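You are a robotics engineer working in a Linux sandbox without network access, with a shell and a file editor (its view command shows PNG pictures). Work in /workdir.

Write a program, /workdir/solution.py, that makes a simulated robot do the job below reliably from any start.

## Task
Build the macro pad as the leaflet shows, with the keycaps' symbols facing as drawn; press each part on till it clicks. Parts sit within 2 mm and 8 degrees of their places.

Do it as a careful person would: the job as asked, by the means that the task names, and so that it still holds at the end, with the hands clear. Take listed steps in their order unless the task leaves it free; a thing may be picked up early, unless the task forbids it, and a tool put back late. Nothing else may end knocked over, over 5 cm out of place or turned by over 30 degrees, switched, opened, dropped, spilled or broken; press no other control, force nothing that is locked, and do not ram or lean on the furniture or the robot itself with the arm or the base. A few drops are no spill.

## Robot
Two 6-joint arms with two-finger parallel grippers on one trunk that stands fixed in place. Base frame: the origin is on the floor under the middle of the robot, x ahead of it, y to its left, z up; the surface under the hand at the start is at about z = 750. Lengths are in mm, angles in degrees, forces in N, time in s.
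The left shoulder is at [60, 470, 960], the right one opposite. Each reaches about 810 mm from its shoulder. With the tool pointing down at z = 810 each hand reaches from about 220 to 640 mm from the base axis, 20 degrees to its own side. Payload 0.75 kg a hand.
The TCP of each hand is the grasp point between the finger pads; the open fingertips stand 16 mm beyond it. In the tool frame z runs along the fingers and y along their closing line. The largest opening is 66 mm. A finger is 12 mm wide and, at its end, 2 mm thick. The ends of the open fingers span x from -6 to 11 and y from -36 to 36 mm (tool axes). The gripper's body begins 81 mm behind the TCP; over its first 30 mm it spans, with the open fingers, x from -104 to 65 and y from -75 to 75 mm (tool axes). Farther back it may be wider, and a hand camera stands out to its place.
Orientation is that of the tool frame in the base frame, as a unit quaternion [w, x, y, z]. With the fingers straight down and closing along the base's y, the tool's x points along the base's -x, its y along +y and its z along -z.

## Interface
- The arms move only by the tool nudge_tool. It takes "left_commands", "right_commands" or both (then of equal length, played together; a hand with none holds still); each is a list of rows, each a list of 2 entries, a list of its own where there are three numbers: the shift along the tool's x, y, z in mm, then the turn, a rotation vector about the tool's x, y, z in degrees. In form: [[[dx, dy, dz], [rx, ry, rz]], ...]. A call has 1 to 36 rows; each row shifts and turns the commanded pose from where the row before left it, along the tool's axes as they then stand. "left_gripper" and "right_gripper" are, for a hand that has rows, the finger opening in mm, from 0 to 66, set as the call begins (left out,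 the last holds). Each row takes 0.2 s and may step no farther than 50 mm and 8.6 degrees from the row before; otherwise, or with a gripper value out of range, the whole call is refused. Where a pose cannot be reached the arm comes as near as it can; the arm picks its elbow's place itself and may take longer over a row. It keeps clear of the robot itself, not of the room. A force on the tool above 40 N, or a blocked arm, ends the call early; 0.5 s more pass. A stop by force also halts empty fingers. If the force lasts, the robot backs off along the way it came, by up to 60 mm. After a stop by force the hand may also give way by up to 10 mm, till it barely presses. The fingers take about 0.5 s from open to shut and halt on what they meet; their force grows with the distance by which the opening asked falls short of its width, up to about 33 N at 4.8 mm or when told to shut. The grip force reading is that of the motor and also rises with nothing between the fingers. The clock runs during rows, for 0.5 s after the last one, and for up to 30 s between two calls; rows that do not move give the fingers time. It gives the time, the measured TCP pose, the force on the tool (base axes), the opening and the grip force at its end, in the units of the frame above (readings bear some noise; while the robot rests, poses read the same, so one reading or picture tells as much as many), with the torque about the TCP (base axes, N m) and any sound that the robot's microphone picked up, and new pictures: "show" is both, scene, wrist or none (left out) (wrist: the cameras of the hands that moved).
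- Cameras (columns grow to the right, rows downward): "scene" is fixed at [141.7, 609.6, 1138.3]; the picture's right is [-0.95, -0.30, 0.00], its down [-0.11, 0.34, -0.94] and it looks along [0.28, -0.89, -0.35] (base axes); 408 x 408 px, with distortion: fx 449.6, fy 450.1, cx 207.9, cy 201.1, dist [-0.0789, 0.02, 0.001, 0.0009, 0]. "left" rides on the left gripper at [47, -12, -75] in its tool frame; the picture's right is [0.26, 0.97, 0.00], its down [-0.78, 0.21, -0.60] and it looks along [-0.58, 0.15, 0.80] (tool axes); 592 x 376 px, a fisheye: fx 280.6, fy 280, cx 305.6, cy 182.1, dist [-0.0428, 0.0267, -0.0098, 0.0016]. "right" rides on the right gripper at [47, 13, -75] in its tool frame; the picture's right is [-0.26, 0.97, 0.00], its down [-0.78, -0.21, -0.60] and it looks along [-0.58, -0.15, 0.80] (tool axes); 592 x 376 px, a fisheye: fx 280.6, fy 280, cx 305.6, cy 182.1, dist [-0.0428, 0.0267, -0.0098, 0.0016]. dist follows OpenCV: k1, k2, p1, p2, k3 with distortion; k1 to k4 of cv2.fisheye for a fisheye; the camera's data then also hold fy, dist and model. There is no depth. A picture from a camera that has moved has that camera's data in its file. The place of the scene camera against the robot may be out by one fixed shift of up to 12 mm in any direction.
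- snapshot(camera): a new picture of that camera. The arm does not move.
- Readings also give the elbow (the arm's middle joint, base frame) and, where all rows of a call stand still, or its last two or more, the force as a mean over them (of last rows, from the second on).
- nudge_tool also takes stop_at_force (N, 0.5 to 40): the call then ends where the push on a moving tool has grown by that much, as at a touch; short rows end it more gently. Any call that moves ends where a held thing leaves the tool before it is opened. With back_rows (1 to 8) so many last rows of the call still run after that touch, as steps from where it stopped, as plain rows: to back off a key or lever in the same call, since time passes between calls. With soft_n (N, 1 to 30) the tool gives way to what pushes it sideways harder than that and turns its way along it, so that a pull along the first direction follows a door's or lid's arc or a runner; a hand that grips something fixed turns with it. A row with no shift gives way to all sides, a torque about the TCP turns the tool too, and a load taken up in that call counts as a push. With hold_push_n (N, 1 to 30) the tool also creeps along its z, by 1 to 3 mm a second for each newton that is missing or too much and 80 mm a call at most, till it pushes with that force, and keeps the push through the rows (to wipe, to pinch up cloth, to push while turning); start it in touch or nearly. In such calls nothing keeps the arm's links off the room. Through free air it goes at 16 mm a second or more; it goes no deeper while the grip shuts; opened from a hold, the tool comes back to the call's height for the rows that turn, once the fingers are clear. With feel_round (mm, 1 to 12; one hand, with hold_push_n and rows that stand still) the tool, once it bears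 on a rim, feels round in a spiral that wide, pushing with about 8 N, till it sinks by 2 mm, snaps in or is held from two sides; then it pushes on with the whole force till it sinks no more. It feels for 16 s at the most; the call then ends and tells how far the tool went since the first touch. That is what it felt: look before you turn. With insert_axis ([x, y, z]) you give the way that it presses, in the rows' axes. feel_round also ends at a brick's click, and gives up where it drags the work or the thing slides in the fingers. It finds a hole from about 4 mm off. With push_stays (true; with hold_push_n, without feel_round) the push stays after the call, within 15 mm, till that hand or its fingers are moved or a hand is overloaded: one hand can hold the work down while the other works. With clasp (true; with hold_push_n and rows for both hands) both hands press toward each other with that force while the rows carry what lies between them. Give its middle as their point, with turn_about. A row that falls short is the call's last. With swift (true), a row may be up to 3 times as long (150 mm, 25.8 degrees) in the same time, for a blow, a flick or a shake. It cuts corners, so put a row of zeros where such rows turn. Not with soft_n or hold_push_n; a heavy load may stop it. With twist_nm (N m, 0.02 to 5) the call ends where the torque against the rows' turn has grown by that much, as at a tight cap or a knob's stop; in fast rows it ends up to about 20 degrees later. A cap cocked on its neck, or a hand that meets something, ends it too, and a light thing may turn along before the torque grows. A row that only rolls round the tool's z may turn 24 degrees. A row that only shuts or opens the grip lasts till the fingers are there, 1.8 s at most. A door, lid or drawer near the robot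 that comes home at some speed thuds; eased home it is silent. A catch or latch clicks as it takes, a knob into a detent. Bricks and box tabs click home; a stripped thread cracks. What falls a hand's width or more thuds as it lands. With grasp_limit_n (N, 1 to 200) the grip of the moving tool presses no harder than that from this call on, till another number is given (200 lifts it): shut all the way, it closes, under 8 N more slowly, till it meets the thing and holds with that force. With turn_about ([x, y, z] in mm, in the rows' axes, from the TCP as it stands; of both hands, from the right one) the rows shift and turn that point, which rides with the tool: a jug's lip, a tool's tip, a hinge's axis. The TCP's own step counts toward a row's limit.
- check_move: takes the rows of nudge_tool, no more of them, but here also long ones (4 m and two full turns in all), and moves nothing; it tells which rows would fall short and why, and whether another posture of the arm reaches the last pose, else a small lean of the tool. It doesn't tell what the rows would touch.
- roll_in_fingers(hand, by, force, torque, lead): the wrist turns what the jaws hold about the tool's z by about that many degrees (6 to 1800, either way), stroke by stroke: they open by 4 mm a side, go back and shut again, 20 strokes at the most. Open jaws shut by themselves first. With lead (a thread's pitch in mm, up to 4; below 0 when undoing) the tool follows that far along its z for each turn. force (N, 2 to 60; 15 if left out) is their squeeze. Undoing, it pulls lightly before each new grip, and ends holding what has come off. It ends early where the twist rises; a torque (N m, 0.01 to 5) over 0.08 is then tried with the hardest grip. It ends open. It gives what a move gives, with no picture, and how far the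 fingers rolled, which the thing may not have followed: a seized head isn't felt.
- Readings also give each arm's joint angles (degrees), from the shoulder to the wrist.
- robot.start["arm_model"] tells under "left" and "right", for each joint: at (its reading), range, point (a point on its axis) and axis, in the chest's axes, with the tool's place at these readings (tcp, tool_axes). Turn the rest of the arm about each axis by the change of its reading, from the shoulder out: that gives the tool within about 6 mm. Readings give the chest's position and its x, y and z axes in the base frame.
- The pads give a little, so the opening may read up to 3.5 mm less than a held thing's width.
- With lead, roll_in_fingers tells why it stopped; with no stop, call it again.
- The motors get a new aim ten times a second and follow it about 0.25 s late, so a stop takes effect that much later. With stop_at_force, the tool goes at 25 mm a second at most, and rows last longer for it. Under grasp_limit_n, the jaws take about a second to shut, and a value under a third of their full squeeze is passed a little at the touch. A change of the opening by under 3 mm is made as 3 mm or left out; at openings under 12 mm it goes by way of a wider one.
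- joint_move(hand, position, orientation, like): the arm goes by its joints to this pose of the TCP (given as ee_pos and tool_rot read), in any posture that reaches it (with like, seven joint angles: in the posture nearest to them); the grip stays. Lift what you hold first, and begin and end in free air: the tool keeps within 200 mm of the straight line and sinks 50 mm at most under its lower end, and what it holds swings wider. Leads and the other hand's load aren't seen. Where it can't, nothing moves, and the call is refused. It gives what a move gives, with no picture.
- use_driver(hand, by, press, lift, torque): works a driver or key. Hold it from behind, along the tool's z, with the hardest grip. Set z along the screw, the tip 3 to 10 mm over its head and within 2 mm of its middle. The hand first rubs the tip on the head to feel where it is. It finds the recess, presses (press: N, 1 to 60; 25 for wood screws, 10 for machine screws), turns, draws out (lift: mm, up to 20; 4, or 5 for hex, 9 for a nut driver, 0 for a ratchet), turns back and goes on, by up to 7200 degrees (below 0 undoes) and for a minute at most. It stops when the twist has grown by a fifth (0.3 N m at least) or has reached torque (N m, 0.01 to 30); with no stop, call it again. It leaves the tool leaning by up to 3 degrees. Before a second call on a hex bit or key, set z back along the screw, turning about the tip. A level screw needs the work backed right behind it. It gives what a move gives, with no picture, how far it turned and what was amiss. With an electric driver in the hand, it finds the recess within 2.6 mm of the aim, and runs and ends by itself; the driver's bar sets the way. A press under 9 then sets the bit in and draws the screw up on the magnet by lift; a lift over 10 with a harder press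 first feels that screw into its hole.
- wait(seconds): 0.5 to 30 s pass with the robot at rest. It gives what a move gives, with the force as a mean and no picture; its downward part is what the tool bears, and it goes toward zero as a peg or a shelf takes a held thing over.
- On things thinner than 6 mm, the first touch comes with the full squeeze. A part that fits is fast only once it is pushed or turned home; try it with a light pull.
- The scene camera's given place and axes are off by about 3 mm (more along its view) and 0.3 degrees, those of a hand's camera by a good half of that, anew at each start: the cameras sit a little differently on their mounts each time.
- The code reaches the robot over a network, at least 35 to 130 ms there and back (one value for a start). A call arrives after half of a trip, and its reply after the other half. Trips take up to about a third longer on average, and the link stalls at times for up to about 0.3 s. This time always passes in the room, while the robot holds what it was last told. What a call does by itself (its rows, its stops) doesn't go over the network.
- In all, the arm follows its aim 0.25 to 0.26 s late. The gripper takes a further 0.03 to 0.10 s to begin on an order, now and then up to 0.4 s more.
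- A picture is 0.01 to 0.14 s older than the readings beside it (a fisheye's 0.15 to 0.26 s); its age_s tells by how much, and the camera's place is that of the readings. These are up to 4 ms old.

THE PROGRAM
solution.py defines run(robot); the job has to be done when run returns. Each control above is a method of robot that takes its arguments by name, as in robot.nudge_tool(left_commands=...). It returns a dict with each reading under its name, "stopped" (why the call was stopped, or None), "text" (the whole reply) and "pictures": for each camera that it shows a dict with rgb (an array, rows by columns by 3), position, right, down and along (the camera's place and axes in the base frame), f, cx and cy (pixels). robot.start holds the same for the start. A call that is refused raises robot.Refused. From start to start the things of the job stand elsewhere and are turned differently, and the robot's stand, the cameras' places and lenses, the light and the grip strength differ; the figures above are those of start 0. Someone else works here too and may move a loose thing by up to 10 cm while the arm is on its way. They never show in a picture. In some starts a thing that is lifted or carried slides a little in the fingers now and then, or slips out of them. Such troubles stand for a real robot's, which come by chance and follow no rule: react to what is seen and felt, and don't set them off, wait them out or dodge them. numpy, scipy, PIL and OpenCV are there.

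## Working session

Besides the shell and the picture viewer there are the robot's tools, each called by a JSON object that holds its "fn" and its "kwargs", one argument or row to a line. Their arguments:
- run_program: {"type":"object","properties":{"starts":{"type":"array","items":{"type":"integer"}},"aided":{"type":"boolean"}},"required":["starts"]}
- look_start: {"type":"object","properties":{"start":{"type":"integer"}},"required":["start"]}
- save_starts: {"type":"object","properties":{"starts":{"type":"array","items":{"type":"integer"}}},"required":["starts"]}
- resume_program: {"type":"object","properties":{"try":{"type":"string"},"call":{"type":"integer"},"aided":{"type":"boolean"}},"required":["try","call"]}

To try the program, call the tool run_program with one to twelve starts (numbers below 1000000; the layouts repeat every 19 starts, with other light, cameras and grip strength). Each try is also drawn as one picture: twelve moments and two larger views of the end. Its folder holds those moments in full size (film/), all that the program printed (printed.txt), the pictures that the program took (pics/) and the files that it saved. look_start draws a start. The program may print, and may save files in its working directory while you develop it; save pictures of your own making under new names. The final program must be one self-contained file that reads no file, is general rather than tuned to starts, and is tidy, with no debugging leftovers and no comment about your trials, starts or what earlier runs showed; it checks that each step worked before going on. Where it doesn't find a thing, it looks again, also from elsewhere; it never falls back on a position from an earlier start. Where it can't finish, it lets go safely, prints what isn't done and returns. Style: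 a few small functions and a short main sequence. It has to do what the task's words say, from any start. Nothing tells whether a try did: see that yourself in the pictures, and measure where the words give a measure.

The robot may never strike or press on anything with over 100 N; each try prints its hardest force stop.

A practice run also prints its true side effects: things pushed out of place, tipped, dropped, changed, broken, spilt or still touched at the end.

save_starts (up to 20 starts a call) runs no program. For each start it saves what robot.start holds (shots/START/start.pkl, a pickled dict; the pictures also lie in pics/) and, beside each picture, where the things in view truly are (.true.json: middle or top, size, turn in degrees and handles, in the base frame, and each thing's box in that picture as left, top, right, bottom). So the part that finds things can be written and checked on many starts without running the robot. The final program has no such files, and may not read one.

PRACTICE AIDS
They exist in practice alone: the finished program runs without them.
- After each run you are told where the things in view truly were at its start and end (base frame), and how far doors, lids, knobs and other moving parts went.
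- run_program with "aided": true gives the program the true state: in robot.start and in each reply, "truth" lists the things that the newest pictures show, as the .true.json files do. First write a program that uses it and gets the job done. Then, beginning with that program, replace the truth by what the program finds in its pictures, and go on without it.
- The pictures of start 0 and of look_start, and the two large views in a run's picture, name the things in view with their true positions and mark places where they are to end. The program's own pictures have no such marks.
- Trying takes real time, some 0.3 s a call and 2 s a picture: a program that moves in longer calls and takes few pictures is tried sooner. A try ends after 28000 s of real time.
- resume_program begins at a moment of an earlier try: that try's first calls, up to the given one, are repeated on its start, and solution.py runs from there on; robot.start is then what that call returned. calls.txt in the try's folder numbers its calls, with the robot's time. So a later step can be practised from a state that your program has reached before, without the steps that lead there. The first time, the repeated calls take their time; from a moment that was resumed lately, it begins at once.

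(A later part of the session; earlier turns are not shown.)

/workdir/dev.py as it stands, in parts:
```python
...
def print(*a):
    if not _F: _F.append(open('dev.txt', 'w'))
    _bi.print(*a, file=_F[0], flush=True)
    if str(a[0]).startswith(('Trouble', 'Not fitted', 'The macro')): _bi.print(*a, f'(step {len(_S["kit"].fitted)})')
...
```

{"fn": "run_program", "kwargs": {
  "starts": [212,213,214,215,216,217,218,219,220,221,222,223],
  "aided": false
}}

```text
start 212: the program ran to its end; ended at 2254 s after 1548 calls; force stops 0; side effects: none; picture: runs/051_start212/film.png
truly, at the start (base frame, mm): key switch middle [485.0, 75.0, 768.0], turned -90.0 degrees; key switch middle [485.0, 40.0, 768.0], turned -90.0 degrees; key switch middle [485.0, 5.0, 768.0], turned -90.0 degrees; key switch middle [485.0, -30.0, 768.0], turned -90.0 degrees; key switch middle [425.0, 75.0, 768.0], turned -90.0 degrees; key switch middle [425.0, 40.0, 768.0], turned -90.0 degrees; key switch middle [425.0, 5.0, 768.0], turned -90.0 degrees; key switch middle [425.0, -30.0, 768.0], turned -90.0 degrees; red keycap middle [437.0, -351.0, 764.0], turned -90.0 degrees; orange keycap middle [497.0, -253.0, 764.0], turned -90.0 degrees; yellow keycap middle [377.0, -302.0, 764.0], turned -90.0 degrees; green keycap middle [497.0, -351.0, 764.0], turned -90.0 degrees; teal keycap middle [497.0, -302.0, 764.0], turned -90.0 degrees; blue keycap middle [377.0, -253.0, 764.0], turned -90.0 degrees; purple keycap middle [437.0, -302.0, 764.0], turned -90.0 degrees; white keycap middle [437.0, -253.0, 764.0], turned -90.0 degrees
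truly, at the end (base frame, mm): key switch middle [444.0, -86.0, 777.0], turned -89.0 degrees; key switch middle [445.0, -124.0, 777.0], turned -89.0 degrees; key switch middle [401.0, -86.0, 777.0], turned -89.0 degrees; key switch middle [402.0, -124.0, 777.0], turned -179.0 degrees; key switch middle [444.0, -105.0, 777.0], turned -90.0 degrees; key switch middle [445.0, -143.0, 777.0], turned -89.0 degrees; key switch middle [401.0, -105.0, 777.0], turned -89.0 degrees; key switch middle [402.0, -144.0, 777.0], turned -89.0 degrees; red keycap middle [444.0, -86.0, 787.0], turned -90.0 degrees; orange keycap middle [444.0, -105.0, 787.0], turned -91.0 degrees; yellow keycap middle [445.0, -124.0, 787.0], turned -90.0 degrees; green keycap middle [445.0, -143.0, 787.0], turned -89.0 degrees; teal keycap middle [401.0, -86.0, 787.0], turned -88.0 degrees; blue keycap middle [401.0, -105.0, 787.0], turned -90.0 degrees; purple keycap middle [402.0, -124.0, 787.0], turned -90.0 degrees; white keycap middle [402.0, -144.0, 787.0], turned -91.0 degrees
Trouble: a move was stopped (stopped in row 4 (right hand): the held thing left the tool; the commanded pose is now the measured one)
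Trouble: something is in the way of the hand
Trouble: something is in the way of the hand
Trouble: something is in the way of the hand
Trouble: something is in the way of the hand
Trouble: something is in the way of the hand
Trouble: the display did not click
The macro pad is built.

start 213: the program ran to its end; ended at 1422 s after 1042 calls; force stops 0; side effects: none; picture: runs/051_start213/film.png
truly, at the start (base frame, mm): key switch middle [535.0, 125.0, 768.0], turned -90.0 degrees; key switch middle [535.0, 90.0, 768.0], turned -90.0 degrees; key switch middle [535.0, 55.0, 768.0], turned -90.0 degrees; key switch middle [535.0, 20.0, 768.0], turned -90.0 degrees; key switch middle [475.0, 125.0, 768.0], turned -90.0 degrees; key switch middle [475.0, 90.0, 768.0], turned -90.0 degrees; key switch middle [475.0, 55.0, 768.0], turned -90.0 degrees; key switch middle [475.0, 20.0, 768.0], turned -90.0 degrees; red keycap middle [487.0, -301.0, 764.0], turned -90.0 degrees; orange keycap middle [547.0, -203.0, 764.0], turned -90.0 degrees; yellow keycap middle [427.0, -252.0, 764.0], turned -90.0 degrees; green keycap middle [547.0, -301.0, 764.0], turned -90.0 degrees; teal keycap middle [547.0, -252.0, 764.0], turned -90.0 degrees; blue keycap middle [427.0, -203.0, 764.0], turned -90.0 degrees; purple keycap middle [487.0, -252.0, 764.0], turned -90.0 degrees; white keycap middle [487.0, -203.0, 764.0], turned -90.0 degrees
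truly, at the end (base frame, mm): key switch middle [494.0, -41.0, 777.0], turned -87.0 degrees; key switch middle [495.0, -79.0, 777.0], turned -88.0 degrees; key switch middle [451.0, -43.0, 777.0], turned -86.0 degrees; key switch middle [495.0, -60.0, 777.0], turned -88.0 degrees; key switch middle [496.0, -98.0, 777.0], turned -88.0 degrees; key switch middle [453.0, -100.0, 777.0], turned -86.0 degrees; red keycap middle [494.0, -41.0, 787.0], turned -89.0 degrees; orange keycap middle [495.0, -60.0, 787.0], turned -90.0 degrees; yellow keycap middle [495.0, -79.0, 787.0], turned -89.0 degrees; green keycap middle [496.0, -98.0, 787.0], turned -89.0 degrees; teal keycap middle [451.0, -43.0, 787.0], turned -90.0 degrees; blue keycap middle [452.0, -62.0, 787.0], turned -89.0 degrees; purple keycap middle [452.0, -81.0, 787.0], turned -89.0 degrees; white keycap middle [453.0, -100.0, 787.0], turned -90.0 degrees; large knob middle [463.0, -141.0, 786.0], turned -86.0 degrees; small knob middle [514.0, -139.0, 786.0], turned -89.0 degrees
Trouble: the display did not click
The macro pad is built.

start 214: the program ran to its end; ended at 1675 s after 1272 calls; force stops 0; side effects: none; picture: runs/051_start214/film.png
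truly, at the start (base frame, mm): key switch middle [485.0, 126.0, 768.0], turned -90.0 degrees; key switch middle [485.0, 91.0, 768.0], turned -90.0 degrees; key switch middle [485.0, 56.0, 768.0], turned -90.0 degrees; key switch middle [485.0, 21.0, 768.0], turned -90.0 degrees; key switch middle [425.0, 126.0, 768.0], turned -90.0 degrees; key switch middle [425.0, 91.0, 768.0], turned -90.0 degrees; key switch middle [425.0, 56.0, 768.0], turned -90.0 degrees; key switch middle [425.0, 21.0, 768.0], turned -90.0 degrees; red keycap middle [437.0, -301.0, 764.0], turned -90.0 degrees; orange keycap middle [497.0, -203.0, 764.0], turned -90.0 degrees; yellow keycap middle [377.0, -252.0, 764.0], turned -90.0 degrees; green keycap middle [497.0, -301.0, 764.0], turned -90.0 degrees; teal keycap middle [497.0, -252.0, 764.0], turned -90.0 degrees; blue keycap middle [377.0, -203.0, 764.0], turned -90.0 degrees; purple keycap middle [437.0, -252.0, 764.0], turned -90.0 degrees; white keycap middle [437.0, -203.0, 764.0], turned -90.0 degrees
truly, at the end (base frame, mm): key switch middle [424.0, -33.0, 777.0], turned -89.0 degrees; key switch middle [424.0, -71.0, 777.0], turned -90.0 degrees; key switch middle [381.0, -34.0, 777.0], turned -89.0 degrees; key switch middle [381.0, -72.0, 777.0], turned -89.0 degrees; key switch middle [424.0, -52.0, 777.0], turned -90.0 degrees; key switch middle [425.0, -90.0, 777.0], turned -89.0 degrees; key switch middle [381.0, -53.0, 777.0], turned -89.0 degrees; key switch middle [382.0, -91.0, 777.0], turned -89.0 degrees; red keycap middle [424.0, -33.0, 787.0], turned -90.0 degrees; orange keycap middle [424.0, -52.0, 787.0], turned -93.0 degrees; yellow keycap middle [424.0, -71.0, 787.0], turned -91.0 degrees; green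 keycap middle [425.0, -90.0, 787.0], turned -89.0 degrees; teal keycap middle [381.0, -34.0, 787.0], turned -91.0 degrees; blue keycap middle [381.0, -53.0, 787.0], turned -90.0 degrees; purple keycap middle [381.0, -72.0, 787.0], turned -88.0 degrees; white keycap middle [382.0, -91.0, 787.0], turned -90.0 degrees
Trouble: the switch was not gripped
Trouble: a move was stopped (stopped in row 1 (right hand): the held thing left the tool; the commanded pose is now the measured one)
The macro pad is built.

start 215: the program ran to its end; ended at 1152 s after 996 calls; force stops 0; side effects: none; picture: runs/051_start215/film.png
truly, at the start (base frame, mm): key switch middle [435.0, 75.0, 768.0], turned -90.0 degrees; key switch middle [435.0, 40.0, 768.0], turned -90.0 degrees; key switch middle [435.0, 5.0, 768.0], turned -90.0 degrees; key switch middle [435.0, -30.0, 768.0], turned -90.0 degrees; key switch middle [375.0, 75.0, 768.0], turned -90.0 degrees; key switch middle [375.0, 40.0, 768.0], turned -90.0 degrees; key switch middle [375.0, 5.0, 768.0], turned -90.0 degrees; key switch middle [375.0, -30.0, 768.0], turned -90.0 degrees; red keycap middle [387.0, -351.0, 764.0], turned -90.0 degrees; orange keycap middle [447.0, -253.0, 764.0], turned -90.0 degrees; yellow keycap middle [327.0, -302.0, 764.0], turned -90.0 degrees; green keycap middle [447.0, -351.0, 764.0], turned -90.0 degrees; teal keycap middle [447.0, -302.0, 764.0], turned -90.0 degrees; blue keycap middle [327.0, -253.0, 764.0], turned -90.0 degrees; purple keycap middle [387.0, -302.0, 764.0], turned -90.0 degrees; white keycap middle [387.0, -253.0, 764.0], turned -90.0 degrees
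truly, at the end (base frame, mm): key switch middle [397.0, -90.0, 777.0], turned -90.0 degrees; key switch middle [397.0, -109.0, 777.0], turned -89.0 degrees; key switch middle [397.0, -147.0, 777.0], turned -91.0 degrees; key switch middle [354.0, -109.0, 777.0], turned -91.0 degrees; key switch middle [354.0, -147.0, 777.0], turned -89.0 degrees; red keycap middle [397.0, -90.0, 787.0], turned -91.0 degrees; orange keycap middle [397.0, -109.0, 787.0], turned -91.0 degrees; yellow keycap middle [397.0, -128.0, 787.0], turned -90.0 degrees; green keycap middle [397.0, -147.0, 787.0], turned -88.0 degrees; teal keycap middle [354.0, -90.0, 787.0], turned -91.0 degrees; blue keycap middle [354.0, -109.0, 787.0], turned -90.0 degrees; purple keycap middle [354.0, -128.0, 787.0], turned -91.0 degrees; white keycap middle [354.0, -147.0, 787.0], turned -90.0 degrees; large knob middle [362.0, -189.0, 786.0], turned -92.0 degrees; small knob middle [413.0, -189.0, 786.0], turned -87.0 degrees; small display middle [433.0, -118.0, 779.0], turned -90.0 degrees
The macro pad is built.

start 216: the program ran to its end; ended at 1118 s after 919 calls; force stops 0; side effects: none; picture: runs/051_start216/film.png
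truly, at the start (base frame, mm): key switch middle [435.0, 226.0, 768.0], turned -90.0 degrees; key switch middle [435.0, 191.0, 768.0], turned -90.0 degrees; key switch middle [435.0, 156.0, 768.0], turned -90.0 degrees; key switch middle [435.0, 121.0, 768.0], turned -90.0 degrees; key switch middle [375.0, 226.0, 768.0], turned -90.0 degrees; key switch middle [375.0, 191.0, 768.0], turned -90.0 degrees; key switch middle [375.0, 156.0, 768.0], turned -90.0 degrees; key switch middle [375.0, 121.0, 768.0], turned -90.0 degrees; red keycap middle [387.0, -201.0, 764.0], turned -90.0 degrees; orange keycap middle [447.0, -103.0, 764.0], turned -90.0 degrees; yellow keycap middle [327.0, -152.0, 764.0], turned -90.0 degrees; green keycap middle [447.0, -201.0, 764.0], turned -90.0 degrees; teal keycap middle [447.0, -152.0, 764.0], turned -90.0 degrees; blue keycap middle [327.0, -103.0, 764.0], turned -90.0 degrees; purple keycap middle [387.0, -152.0, 764.0], turned -90.0 degrees; white keycap middle [387.0, -103.0, 764.0], turned -90.0 degrees
truly, at the end (base frame, mm): key switch middle [395.0, 8.0, 777.0], turned -89.0 degrees; key switch middle [352.0, 7.0, 777.0], turned -89.0 degrees; red keycap middle [394.0, 65.0, 787.0], turned -93.0 degrees; orange keycap middle [394.0, 46.0, 787.0], turned -92.0 degrees; yellow keycap middle [394.0, 27.0, 787.0], turned -90.0 degrees; green keycap middle [395.0, 8.0, 787.0], turned -91.0 degrees; teal keycap middle [351.0, 64.0, 787.0], turned -88.0 degrees; blue keycap middle [351.0, 45.0, 787.0], turned -90.0 degrees; purple keycap middle [351.0, 26.0, 787.0], turned -90.0 degrees; white keycap middle [352.0, 7.0, 787.0], turned -90.0 degrees; large knob middle [361.0, -35.0, 786.0], turned -90.0 degrees; small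 knob middle [412.0, -34.0, 786.0], turned -91.0 degrees; small display middle [430.0, 37.0, 779.0], turned -89.0 degrees; microfibre cloth middle [382.0, 498.0, 753.0], its own corners [[279.0, 605.0, 753.0], [273.0, 401.0, 753.0], [479.0, 394.0, 753.0], [485.0, 599.0, 754.0]], 100% lying open; grey felt coaster middle [580.0, 430.0, 752.0], turned -90.0 degrees; macro pad case middle [389.0, 13.0, 774.0], turned -89.0 degrees
Trouble: the switch did not click
The macro pad is built.

start 217: the program ran to its end; ended at 2251 s after 1656 calls; force stops 0; side effects: none; picture: runs/051_start217/film.png
truly, at the start (base frame, mm): key switch middle [435.0, 176.0, 768.0], turned -90.0 degrees; key switch middle [435.0, 141.0, 768.0], turned -90.0 degrees; key switch middle [435.0, 106.0, 768.0], turned -90.0 degrees; key switch middle [435.0, 71.0, 768.0], turned -90.0 degrees; key switch middle [375.0, 176.0, 768.0], turned -90.0 degrees; key switch middle [375.0, 141.0, 768.0], turned -90.0 degrees; key switch middle [375.0, 106.0, 768.0], turned -90.0 degrees; key switch middle [375.0, 71.0, 768.0], turned -90.0 degrees; red keycap middle [387.0, -251.0, 764.0], turned -90.0 degrees; orange keycap middle [447.0, -153.0, 764.0], turned -90.0 degrees; yellow keycap middle [327.0, -202.0, 764.0], turned -90.0 degrees; green keycap middle [447.0, -251.0, 764.0], turned -90.0 degrees; teal keycap middle [447.0, -202.0, 764.0], turned -90.0 degrees; blue keycap middle [327.0, -153.0, 764.0], turned -90.0 degrees; purple keycap middle [387.0, -202.0, 764.0], turned -90.0 degrees; white keycap middle [387.0, -153.0, 764.0], turned -90.0 degrees
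truly, at the end (base frame, mm): key switch middle [398.0, -45.0, 777.0], turned -89.0 degrees; key switch middle [355.0, -46.0, 777.0], turned -89.0 degrees; red keycap middle [397.0, 12.0, 787.0], turned -91.0 degrees; orange keycap middle [398.0, -7.0, 787.0], turned -89.0 degrees; yellow keycap middle [398.0, -26.0, 787.0], turned -87.0 degrees; green keycap middle [398.0, -45.0, 787.0], turned -89.0 degrees; teal keycap middle [354.0, 11.0, 787.0], turned -90.0 degrees; blue keycap middle [355.0, -8.0, 787.0], turned -91.0 degrees; purple keycap middle [355.0, -27.0, 787.0], turned -90.0 degrees; white keycap middle [355.0, -46.0, 787.0], turned -89.0 degrees; large knob middle [364.0, -88.0, 786.0], turned -107.0 degrees; small knob middle [415.0, -87.0, 786.0], turned -90.0 degrees; small display middle [434.0, -16.0, 779.0], turned -89.0 degrees; microfibre cloth middle [382.0, 448.0, 753.0], its own corners [[279.0, 555.0, 753.0], [273.0, 351.0, 753.0], [479.0, 344.0, 753.0], [485.0, 549.0, 754.0]], 100% lying open; grey felt coaster middle [580.0, 380.0, 752.0], turned -90.0 degrees; macro pad case middle [392.0, -40.0, 774.0], turned -89.0 degrees
Trouble: a move was stopped (stopped in row 6 (left hand): the held thing left the tool; the commanded pose is now the measured one)
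Trouble: a move was stopped (stopped in row 1 (right hand): the held thing left the tool; the commanded pose is now the measured one)
Trouble: the yellow keycap is not where it was
Trouble: the yellow keycap is not where it was
Trouble: the yellow keycap is not where it was
Trouble: the yellow keycap is not where it was
The macro pad is built.

start 218: the program ran to its end; ended at 2005 s after 1655 calls; force stops 0; side effects: none; picture: runs/051_start218/film.png
truly, at the start (base frame, mm): key switch middle [485.0, 176.0, 768.0], turned -90.0 degrees; key switch middle [485.0, 141.0, 768.0], turned -90.0 degrees; key switch middle [485.0, 106.0, 768.0], turned -90.0 degrees; key switch middle [485.0, 71.0, 768.0], turned -90.0 degrees; key switch middle [425.0, 176.0, 768.0], turned -90.0 degrees; key switch middle [425.0, 141.0, 768.0], turned -90.0 degrees; key switch middle [425.0, 106.0, 768.0], turned -90.0 degrees; key switch middle [425.0, 71.0, 768.0], turned -90.0 degrees; red keycap middle [437.0, -251.0, 764.0], turned -90.0 degrees; orange keycap middle [497.0, -153.0, 764.0], turned -90.0 degrees; yellow keycap middle [377.0, -202.0, 764.0], turned -90.0 degrees; green keycap middle [497.0, -251.0, 764.0], turned -90.0 degrees; teal keycap middle [497.0, -202.0, 764.0], turned -90.0 degrees; blue keycap middle [377.0, -153.0, 764.0], turned -90.0 degrees; purple keycap middle [437.0, -202.0, 764.0], turned -90.0 degrees; white keycap middle [437.0, -153.0, 764.0], turned -90.0 degrees
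truly, at the end (base frame, mm): key switch middle [448.0, 8.0, 777.0], turned -94.0 degrees; key switch middle [405.0, 11.0, 777.0], turned -94.0 degrees; key switch middle [444.0, -49.0, 777.0], turned -93.0 degrees; key switch middle [402.0, -46.0, 777.0], turned -94.0 degrees; red keycap middle [448.0, 8.0, 787.0], turned -95.0 degrees; orange keycap middle [447.0, -11.0, 787.0], turned -94.0 degrees; yellow keycap middle [446.0, -30.0, 787.0], turned -95.0 degrees; green keycap middle [444.0, -49.0, 787.0], turned -95.0 degrees; teal keycap middle [405.0, 11.0, 787.0], turned -95.0 degrees; blue keycap middle [404.0, -8.0, 787.0], turned -93.0 degrees; purple keycap middle [403.0, -27.0, 787.0], turned -95.0 degrees; white keycap middle [402.0, -46.0, 787.0], turned -95.0 degrees; large knob middle [407.0, -89.0, 786.0], turned -90.0 degrees; small knob middle [458.0, -92.0, 786.0], turned -128.0 degrees; small display middle [482.0, -23.0, 779.0], turned -94.0 degrees; microfibre cloth middle [432.0, 448.0, 753.0], its own corners [[329.0, 555.0, 753.0], [323.0, 351.0, 753.0], [529.0, 344.0, 753.0], [535.0, 549.0, 754.0]], 100% lying open
Trouble: the switch was not gripped
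Trouble: a move was stopped (stopped in row 5 (left hand): the held thing left the tool; the commanded pose is now the measured one)
Trouble: the switch is not where it was
Trouble: the switch did not click
Trouble: the orange keycap did not click
Trouble: the display did not click
Trouble: the display did not click
Trouble: the display did not click
Trouble: the small knob did not click
The macro pad is built.

start 219: the program ran to its end; ended at 1480 s after 1176 calls; force stops 0; side effects: none; picture: runs/051_start219/film.png
truly, at the start (base frame, mm): key switch middle [585.0, 175.0, 768.0], turned -90.0 degrees; key switch middle [585.0, 140.0, 768.0], turned -90.0 degrees; key switch middle [585.0, 105.0, 768.0], turned -90.0 degrees; key switch middle [585.0, 70.0, 768.0], turned -90.0 degrees; key switch middle [525.0, 175.0, 768.0], turned -90.0 degrees; key switch middle [525.0, 140.0, 768.0], turned -90.0 degrees; key switch middle [525.0, 105.0, 768.0], turned -90.0 degrees; key switch middle [525.0, 70.0, 768.0], turned -90.0 degrees; red keycap middle [537.0, -251.0, 764.0], turned -90.0 degrees; orange keycap middle [597.0, -153.0, 764.0], turned -90.0 degrees; yellow keycap middle [477.0, -202.0, 764.0], turned -90.0 degrees; green keycap middle [597.0, -251.0, 764.0], turned -90.0 degrees; teal keycap middle [597.0, -202.0, 764.0], turned -90.0 degrees; blue keycap middle [477.0, -153.0, 764.0], turned -90.0 degrees; purple keycap middle [537.0, -202.0, 764.0], turned -90.0 degrees; white keycap middle [537.0, -153.0, 764.0], turned -90.0 degrees
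truly, at the end (base frame, mm): key switch middle [534.0, 8.0, 777.0], turned -91.0 degrees; key switch middle [534.0, -30.0, 777.0], turned -89.0 degrees; key switch middle [491.0, 9.0, 777.0], turned -91.0 degrees; key switch middle [491.0, -29.0, 777.0], turned -91.0 degrees; key switch middle [534.0, -11.0, 777.0], turned -89.0 degrees; key switch middle [533.0, -49.0, 777.0], turned -91.0 degrees; key switch middle [491.0, -10.0, 777.0], turned -91.0 degrees; key switch middle [490.0, -48.0, 777.0], turned -91.0 degrees; red keycap middle [534.0, 8.0, 787.0], turned -92.0 degrees; orange keycap middle [534.0, -11.0, 787.0], turned -92.0 degrees; yellow keycap middle [534.0, -30.0, 787.0], turned -91.0 degrees; green keycap middle [533.0, -49.0, 787.0], turned -93.0 degrees; teal keycap middle [491.0, 9.0, 787.0], turned -93.0 degrees; blue keycap middle [491.0, -10.0, 787.0], turned -93.0 degrees; purple keycap middle [491.0, -29.0, 787.0], turned -92.0 degrees; white keycap middle [490.0, -48.0, 787.0], turned -90.0 degrees
Trouble: a move was stopped (stopped in row 1 (right hand): the held thing left the tool; the commanded pose is now the measured one)
The macro pad is built.

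start 220: the program ran to its end; ended at 1914 s after 1425 calls; force stops 0; side effects: none; picture: runs/051_start220/film.png
truly, at the start (base frame, mm): key switch middle [435.0, 126.0, 768.0], turned -90.0 degrees; key switch middle [435.0, 91.0, 768.0], turned -90.0 degrees; key switch middle [435.0, 56.0, 768.0], turned -90.0 degrees; key switch middle [435.0, 21.0, 768.0], turned -90.0 degrees; key switch middle [375.0, 126.0, 768.0], turned -90.0 degrees; key switch middle [375.0, 91.0, 768.0], turned -90.0 degrees; key switch middle [375.0, 56.0, 768.0], turned -90.0 degrees; key switch middle [375.0, 21.0, 768.0], turned -90.0 degrees; red keycap middle [387.0, -301.0, 764.0], turned -90.0 degrees; orange keycap middle [447.0, -203.0, 764.0], turned -90.0 degrees; yellow keycap middle [327.0, -252.0, 764.0], turned -90.0 degrees; green keycap middle [447.0, -301.0, 764.0], turned -90.0 degrees; teal keycap middle [447.0, -252.0, 764.0], turned -90.0 degrees; blue keycap middle [327.0, -203.0, 764.0], turned -90.0 degrees; purple keycap middle [387.0, -252.0, 764.0], turned -90.0 degrees; white keycap middle [387.0, -203.0, 764.0], turned -90.0 degrees
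truly, at the end (base frame, mm): key switch middle [396.0, -81.0, 777.0], turned -89.0 degrees; key switch middle [353.0, -44.0, 777.0], turned 1.0 degrees; key switch middle [353.0, -82.0, 777.0], turned -90.0 degrees; key switch middle [396.0, -100.0, 777.0], turned -89.0 degrees; key switch middle [353.0, -63.0, 777.0], turned -89.0 degrees; key switch middle [353.0, -101.0, 777.0], turned -89.0 degrees; red keycap middle [396.0, -43.0, 787.0], turned -90.0 degrees; orange keycap middle [396.0, -62.0, 787.0], turned -90.0 degrees; yellow keycap middle [396.0, -81.0, 787.0], turned -88.0 degrees; green keycap middle [396.0, -100.0, 787.0], turned -89.0 degrees; teal keycap middle [353.0, -44.0, 787.0], turned -89.0 degrees; blue keycap middle [353.0, -63.0, 787.0], turned -89.0 degrees; purple keycap middle [353.0, -82.0, 787.0], turned -89.0 degrees; white keycap middle [353.0, -101.0, 787.0], turned -89.0 degrees; large knob middle [362.0, -143.0, 786.0], turned -90.0 degrees; small knob middle [413.0, -142.0, 786.0], turned -94.0 degrees
Trouble: the switch did not click
Trouble: a move was stopped (stopped in row 3 (right hand): the held thing left the tool; the commanded pose is now the measured one)
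Trouble: a move was stopped (stopped in row 5 (left hand): the held thing left the tool; the commanded pose is now the measured one)
The macro pad is built.

start 221: the program ran to its end; ended at 1180 s after 979 calls; force stops 0; side effects: none; picture: runs/051_start221/film.png
truly, at the start (base frame, mm): key switch middle [485.0, 226.0, 768.0], turned -90.0 degrees; key switch middle [485.0, 191.0, 768.0], turned -90.0 degrees; key switch middle [485.0, 156.0, 768.0], turned -90.0 degrees; key switch middle [485.0, 121.0, 768.0], turned -90.0 degrees; key switch middle [425.0, 226.0, 768.0], turned -90.0 degrees; key switch middle [425.0, 191.0, 768.0], turned -90.0 degrees; key switch middle [425.0, 156.0, 768.0], turned -90.0 degrees; key switch middle [425.0, 121.0, 768.0], turned -90.0 degrees; red keycap middle [437.0, -201.0, 764.0], turned -90.0 degrees; orange keycap middle [497.0, -103.0, 764.0], turned -90.0 degrees; yellow keycap middle [377.0, -152.0, 764.0], turned -90.0 degrees; green keycap middle [497.0, -201.0, 764.0], turned -90.0 degrees; teal keycap middle [497.0, -152.0, 764.0], turned -90.0 degrees; blue keycap middle [377.0, -103.0, 764.0], turned -90.0 degrees; purple keycap middle [437.0, -152.0, 764.0], turned -90.0 degrees; white keycap middle [437.0, -103.0, 764.0], turned -90.0 degrees
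truly, at the end (base frame, mm): key switch middle [446.0, 0.0, 777.0], turned -90.0 degrees; key switch middle [403.0, 0.0, 777.0], turned -90.0 degrees; red keycap middle [446.0, 57.0, 787.0], turned -91.0 degrees; orange keycap middle [446.0, 38.0, 787.0], turned -91.0 degrees; yellow keycap middle [446.0, 19.0, 787.0], turned -91.0 degrees; green keycap middle [446.0, 0.0, 787.0], turned -91.0 degrees; teal keycap middle [403.0, 57.0, 787.0], turned -92.0 degrees; blue keycap middle [403.0, 38.0, 787.0], turned -92.0 degrees; purple keycap middle [403.0, 19.0, 787.0], turned -91.0 degrees; white keycap middle [403.0, 0.0, 787.0], turned -90.0 degrees; large knob middle [411.0, -42.0, 786.0], turned -89.0 degrees; small knob middle [462.0, -42.0, 786.0], turned -92.0 degrees; small display middle [482.0, 28.0, 779.0], turned -92.0 degrees; microfibre cloth middle [432.0, 498.0, 753.0], its own corners [[329.0, 605.0, 753.0], [323.0, 401.0, 753.0], [529.0, 394.0, 753.0], [535.0, 599.0, 754.0]], 100% lying open; grey felt coaster middle [630.0, 430.0, 752.0], turned -90.0 degrees; grey project board middle [426.0, 10.0, 761.0], turned -90.0 degrees
The macro pad is built.

start 222: the program ran to its end; ended at 1387 s after 1100 calls; force stops 0; side effects: none; picture: runs/051_start222/film.png
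truly, at the start (base frame, mm): key switch middle [585.0, 125.0, 768.0], turned -90.0 degrees; key switch middle [585.0, 90.0, 768.0], turned -90.0 degrees; key switch middle [585.0, 55.0, 768.0], turned -90.0 degrees; key switch middle [585.0, 20.0, 768.0], turned -90.0 degrees; key switch middle [525.0, 125.0, 768.0], turned -90.0 degrees; key switch middle [525.0, 90.0, 768.0], turned -90.0 degrees; key switch middle [525.0, 55.0, 768.0], turned -90.0 degrees; key switch middle [525.0, 20.0, 768.0], turned -90.0 degrees; red keycap middle [537.0, -301.0, 764.0], turned -90.0 degrees; orange keycap middle [597.0, -203.0, 764.0], turned -90.0 degrees; yellow keycap middle [477.0, -252.0, 764.0], turned -90.0 degrees; green keycap middle [597.0, -301.0, 764.0], turned -90.0 degrees; teal keycap middle [597.0, -252.0, 764.0], turned -90.0 degrees; blue keycap middle [477.0, -203.0, 764.0], turned -90.0 degrees; purple keycap middle [537.0, -252.0, 764.0], turned -90.0 degrees; white keycap middle [537.0, -203.0, 764.0], turned -90.0 degrees
truly, at the end (base frame, mm): key switch middle [532.0, -34.0, 777.0], turned -91.0 degrees; key switch middle [531.0, -72.0, 777.0], turned -91.0 degrees; key switch middle [489.0, -33.0, 777.0], turned -91.0 degrees; key switch middle [488.0, -71.0, 777.0], turned -91.0 degrees; key switch middle [532.0, -53.0, 777.0], turned -90.0 degrees; key switch middle [531.0, -91.0, 777.0], turned -90.0 degrees; key switch middle [489.0, -52.0, 777.0], turned -91.0 degrees; key switch middle [488.0, -90.0, 777.0], turned -90.0 degrees; red keycap middle [532.0, -34.0, 787.0], turned -93.0 degrees; orange keycap middle [532.0, -53.0, 787.0], turned -90.0 degrees; yellow keycap middle [531.0, -72.0, 787.0], turned -91.0 degrees; green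 keycap middle [531.0, -91.0, 787.0], turned -92.0 degrees; teal keycap middle [489.0, -33.0, 787.0], turned -93.0 degrees; blue keycap middle [489.0, -52.0, 787.0], turned -90.0 degrees; purple keycap middle [488.0, -71.0, 787.0], turned -92.0 degrees; white keycap middle [488.0, -90.0, 787.0], turned -92.0 degrees
Trouble: the switch did not click
The macro pad is built.

start 223: the program ran to its end; ended at 1579 s after 1250 calls; force stops 0; side effects: none; picture: runs/051_start223/film.png
truly, at the start (base frame, mm): key switch middle [435.0, 125.0, 768.0], turned -90.0 degrees; key switch middle [435.0, 90.0, 768.0], turned -90.0 degrees; key switch middle [435.0, 55.0, 768.0], turned -90.0 degrees; key switch middle [435.0, 20.0, 768.0], turned -90.0 degrees; key switch middle [375.0, 125.0, 768.0], turned -90.0 degrees; key switch middle [375.0, 90.0, 768.0], turned -90.0 degrees; key switch middle [375.0, 55.0, 768.0], turned -90.0 degrees; key switch middle [375.0, 20.0, 768.0], turned -90.0 degrees; red keycap middle [387.0, -301.0, 764.0], turned -90.0 degrees; orange keycap middle [447.0, -203.0, 764.0], turned -90.0 degrees; yellow keycap middle [327.0, -252.0, 764.0], turned -90.0 degrees; green keycap middle [447.0, -301.0, 764.0], turned -90.0 degrees; teal keycap middle [447.0, -252.0, 764.0], turned -90.0 degrees; blue keycap middle [327.0, -203.0, 764.0], turned -90.0 degrees; purple keycap middle [387.0, -252.0, 764.0], turned -90.0 degrees; white keycap middle [387.0, -203.0, 764.0], turned -90.0 degrees
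truly, at the end (base frame, mm): key switch middle [400.0, -75.0, 777.0], turned -89.0 degrees; key switch middle [356.0, -38.0, 777.0], turned -89.0 degrees; key switch middle [357.0, -76.0, 777.0], turned -89.0 degrees; key switch middle [400.0, -94.0, 777.0], turned -89.0 degrees; key switch middle [357.0, -57.0, 777.0], turned -89.0 degrees; key switch middle [357.0, -95.0, 777.0], turned -89.0 degrees; red keycap middle [399.0, -37.0, 787.0], turned -90.0 degrees; orange keycap middle [400.0, -56.0, 787.0], turned -90.0 degrees; yellow keycap middle [400.0, -75.0, 787.0], turned -89.0 degrees; green keycap middle [400.0, -94.0, 787.0], turned -90.0 degrees; teal keycap middle [356.0, -38.0, 787.0], turned -90.0 degrees; blue keycap middle [357.0, -57.0, 787.0], turned -90.0 degrees; purple keycap middle [357.0, -76.0, 787.0], turned -90.0 degrees; white keycap middle [357.0, -95.0, 787.0], turned -90.0 degrees; large knob middle [366.0, -137.0, 786.0], turned -91.0 degrees; small knob middle [417.0, -136.0, 786.0], turned -91.0 degrees
Trouble: a move was stopped (stopped in row 4 (left hand): the held thing left the tool; the commanded pose is now the measured one)
Trouble: the switch did not click
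Trouble: the switch did not click
The macro pad is built.
```

```bash
cd /workdir && cmp main.py solution.py && echo same; ls runs/051_start212 runs/051_start212/film; ls runs/051_start212/pics | tail -4; cat pw.py; cat pv.py
```

```text
same
runs/051_start212:
calls.txt
film
film.png
pics
printed.txt
solution.py

runs/051_start212/film:
00_0s.png
01_62s.png
02_127s.png
03_205s.png
04_317s.png
05_486s.png
06_759s.png
07_938s.png
08_1171s.png
09_1440s.png
10_1870s.png
11_2254s.png
980_right.json
980_right.png
997_right.json
997_right.png
import sys,glob,cv2,numpy as np
ims=[]
for a in sys.argv[2:]:
    if '_start' in a: run=a; continue
    f=glob.glob(f'runs/{run}/pics/{int(a):03d}_*.png')[0]
    im=cv2.imread(f); im=(255*(im/255.)**.7).astype(np.uint8); im=cv2.resize(im,None,fx=float(sys.argv[1]),fy=float(sys.argv[1]))
    im=im[::-1,::-1].copy(); cv2.putText(im,run[-3:]+' '+f.split('/')[-1][:-4],(3,14),0,.45,(0,255,255),1); ims.append(im)
n=2 if float(sys.argv[1])>.85 else 3
while len(ims)%n: ims.append(ims[0]*0)
cv2.imwrite('v/m.png',np.vstack([np.hstack(ims[i:i+n]) for i in range(0,len(ims),n)]))
import sys,glob,cv2,json,numpy as np,re
def files(run): 
    fs=glob.glob(f'runs/{run}/pics/*.png'); return sorted(fs,key=lambda f:int(re.search(r'/(\d+)_',f[5:][f[5:].index('/pics'):]).group(1)))
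def num(f): return int(f.split('/')[-1].split('_')[0])
if __name__=='__main__':
    run,a,b=sys.argv[1],int(sys.argv[2]),int(sys.argv[3]); mode=sys.argv[4] if len(sys.argv)>4 else 'tip'; step=int(sys.argv[5]) if len(sys.argv)>5 else 1
    ims=[]
    for f in [f for f in files(run) if a<=num(f)<=b and 'scene' not in f][::step]:
        im=cv2.imread(f); im=(255*(im/255.)**.7).astype(np.uint8)
        if mode=='tip': im=cv2.resize(im[70:230,220:390],None,fx=1.4,fy=1.4,interpolation=cv2.INTER_CUBIC)
        elif mode=='big': im=cv2.resize(im[80:220,235:375],None,fx=2.6,fy=2.6,interpolation=cv2.INTER_CUBIC)
        elif mode=='full': im=cv2.resize(im,None,fx=.62,fy=.62,interpolation=cv2.INTER_AREA)
        else: im=cv2.resize(im,None,fx=1.2,fy=1.2)
        im=im[::-1,::-1].copy(); cv2.putText(im,f.split('/')[-1][:-4],(3,14),0,.45,(0,255,255),1); ims.append(im)
    n={'tip':6,'big':4,'full':4}.get(mode,2)
    while len(ims)%n: ims.append(ims[0]*0)
    cv2.imwrite('v/m.png',np.vstack([np.hstack(ims[i:i+n]) for i in range(0,len(ims),n)])); print(len(ims))
```

View /workdir/runs/051_start212/film.png

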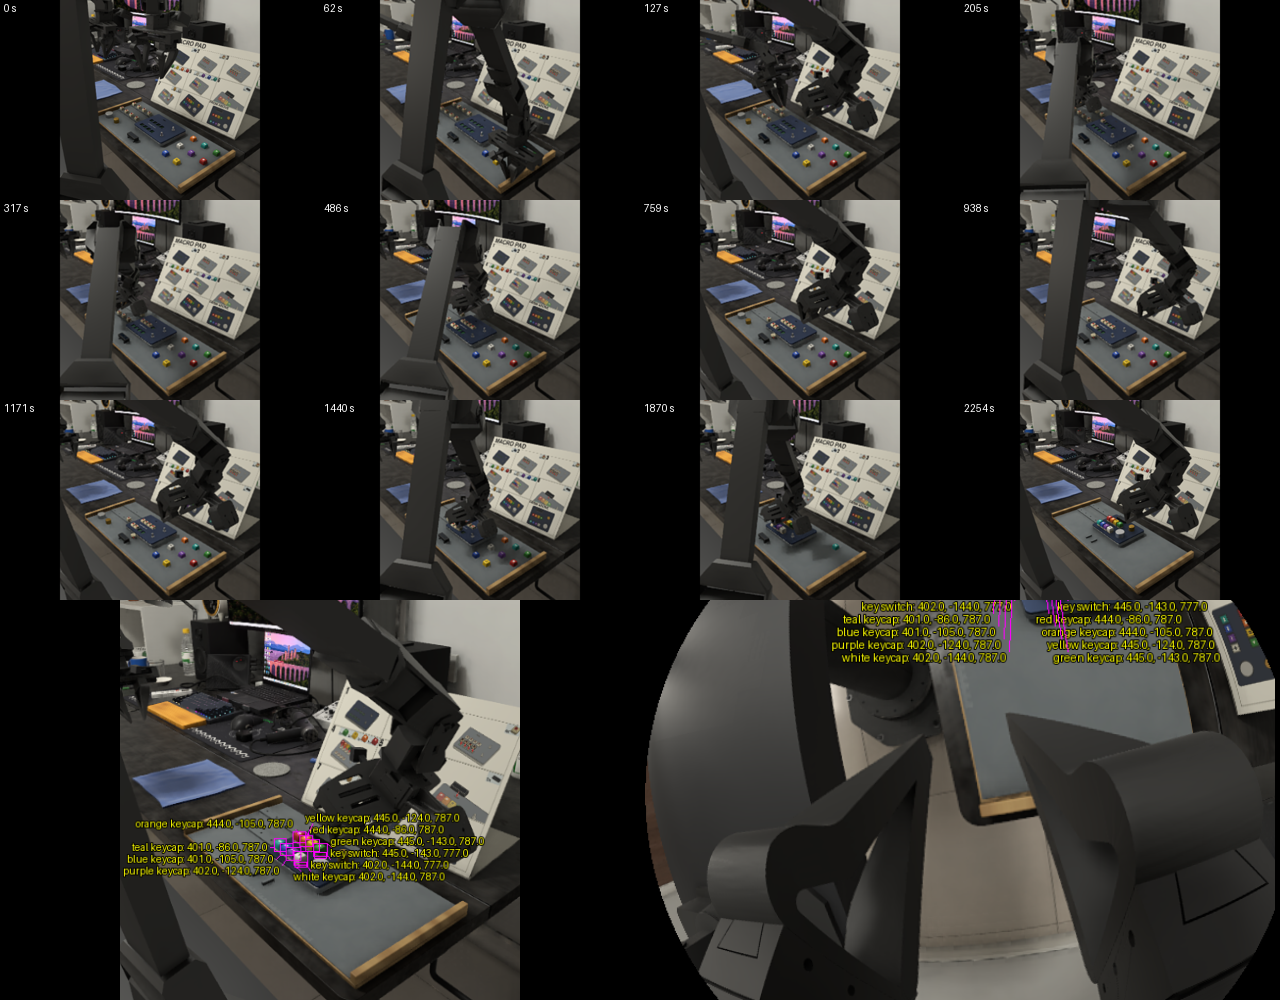

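```bash
cd /workdir && cat > t108.py <<'E'
import glob,cv2,numpy as np,sys
ims=[]
for d in sorted(glob.glob(f'runs/{sys.argv[1]}_start*')):
    im=cv2.imread(sorted(glob.glob(d+'/film/*.png'))[-1])
    hsv=cv2.cvtColor(im,cv2.COLOR_BGR2HSV)
    H,W=im.shape[:2]
    m=(hsv[...,1]>130)&(hsv[...,2]>70)&(hsv[...,0]>45)&(hsv[...,0]<92); m[:int(H*.45)]=0; m[:,int(W*.72):]=0
    ys,xs=np.nonzero(m); cx,cy=int(np.median(xs)),int(np.median(ys))
    r=int(W*.12); c=im[cy-r+5:cy+r,cx-r:cx+r+8]
    c=(255*(c/255.)**.65).astype(np.uint8); c=cv2.resize(c,(400,360),interpolation=cv2.INTER_CUBIC)
    cv2.putText(c,d[-3:],(3,16),0,.6,(0,255,255),1); ims.append(c)
print(im.shape)
while len(ims)%4: ims.append(ims[0]*0)
cv2.imwrite('v/m.png',np.vstack([np.hstack(ims[i:i+4]) for i in range(0,len(ims),4)]))
E
python t108.py 051; for s in 212 213 214 219 220 222 223; do echo == $s; tail -5 runs/051_start$s/printed.txt | cut -c1-200; ls runs/051_start$s/pics/*.png | sed 's/.*\///' | sort -n | tail -8 | tr '\n' ' '; done
```

```text
== 212
Trouble: something is in the way of the hand
Trouble: something is in the way of the hand
Trouble: something is in the way of the hand
Trouble: the display did not click
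The macro pad is built.
1544_right.png 1553_right.png 1557_right.png 1562_right.png 1589_right.png 1591_right.png 1599_left.png 1601_left.png == 213
Trouble: the display did not click
The macro pad is built.
1036_left.png 1044_left.png 1047_left.png 1052_left.png 1071_right.png 1073_right.png 1080_left.png 1082_left.png == 214
Trouble: the switch was not gripped
Trouble: a move was stopped (stopped in row 1 (right hand): the held thing left the tool; the commanded pose is now the measured one)
The macro pad is built.
1288_right.png 1297_right.png 1303_right.png 1309_right.png 1311_right.png 1316_right.png 1319_right.png 1324_right.png == 219
Trouble: a move was stopped (stopped in row 1 (right hand): the held thing left the tool; the commanded pose is now the measured one)
The macro pad is built.
1187_left.png 1191_left.png 1193_left.png 1200_left.png 1208_right.png 1210_right.png 1218_left.png 1220_left.png == 220
Trouble: the switch did not click
Trouble: a move was stopped (stopped in row 3 (right hand): the held thing left the tool; the commanded pose is now the measured one)
Trouble: a move was stopped (stopped in row 5 (left hand): the held thing left the tool; the commanded pose is now the measured one)
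The macro pad is built.
1426_right.png 1443_right.png 1448_right.png 1450_right.png 1455_right.png 1467_right.png 1471_right.png 1476_right.png == 222
Trouble: the switch did not click
The macro pad is built.
1098_left.png 1102_left.png 1104_left.png 1123_left.png 1131_right.png 1133_right.png 1140_left.png 1142_left.png == 223
Trouble: a move was stopped (stopped in row 4 (left hand): the held thing left the tool; the commanded pose is now the measured one)
Trouble: the switch did not click
Trouble: the switch did not click
The macro pad is built.
1244_right.png 1251_right.png 1253_right.png 1274_right.png 1284_right.png 1289_right.png 1291_right.png 1309_right.png 
numpy/_core/fromnumeric.py:3860: RuntimeWarning: Mean of empty slice.
  return _methods._mean(a, axis=axis, dtype=dtype,
numpy/_core/_methods.py:144: RuntimeWarning: invalid value encountered in scalar divide
  ret = ret.dtype.type(ret / rcount)
Traceback (most recent call last):
  File "/workdir/t108.py", line 8, in <module>
    ys,xs=np.nonzero(m); cx,cy=int(np.median(xs)),int(np.median(ys))
                               ~~~^^^^^^^^^^^^^^^
ValueError: cannot convert float NaN to integer
```

View /workdir/v/m.png

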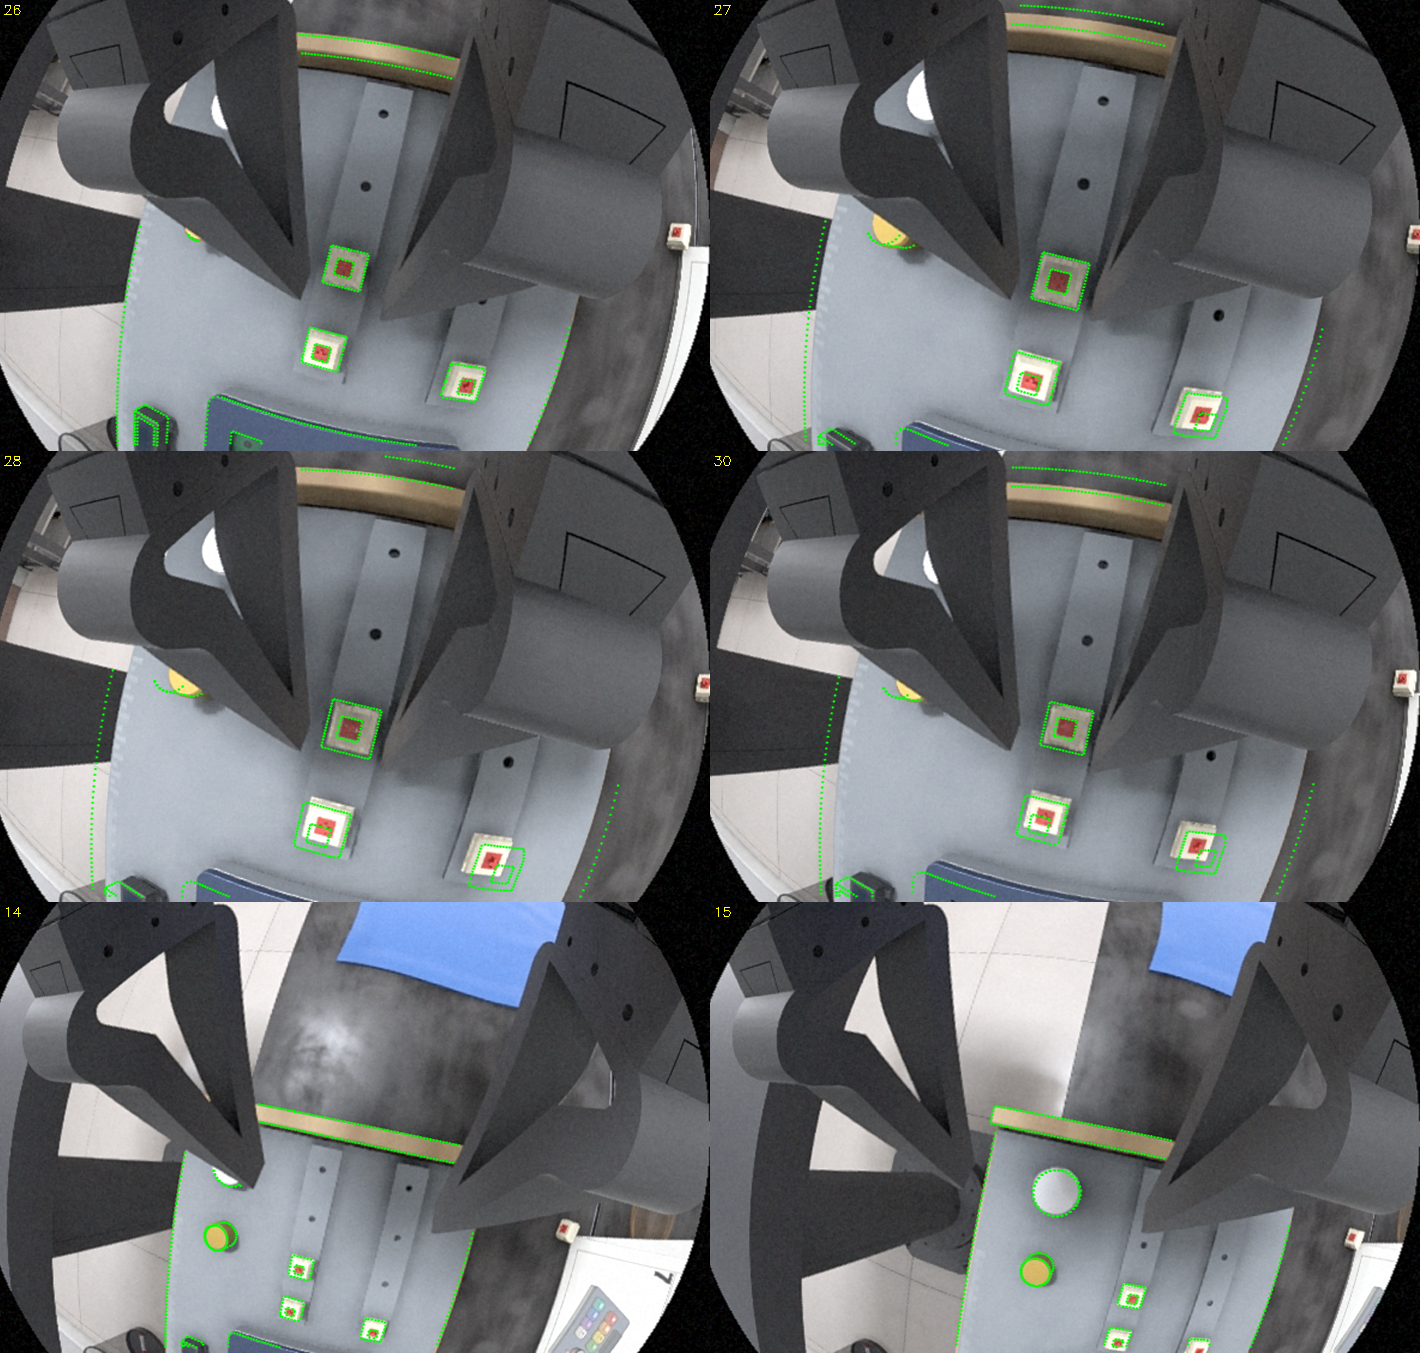

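```bash
cd /workdir && rm v/m.png && cat > t108.py <<'E'
import glob,cv2,numpy as np,sys
ims=[]
for d in sorted(glob.glob(f'runs/{sys.argv[1]}_start*')):
    im=cv2.imread(sorted(glob.glob(d+'/film/*.png'))[-1]); H,W=im.shape[:2]
    c=im[int(H*.42):int(H*.88),int(W*.18):int(W*.72)]
    c=(255*(c/255.)**.65).astype(np.uint8); c=cv2.resize(c,(470,400),interpolation=cv2.INTER_CUBIC)
    cv2.putText(c,d[-3:],(3,16),0,.6,(0,255,255),1); ims.append(c)
print(im.shape)
while len(ims)%4: ims.append(ims[0]*0)
cv2.imwrite('v/m.png',np.vstack([np.hstack(ims[i:i+4]) for i in range(0,len(ims),4)]))
E
python t108.py 051
```

```text
(400, 640, 3)
```

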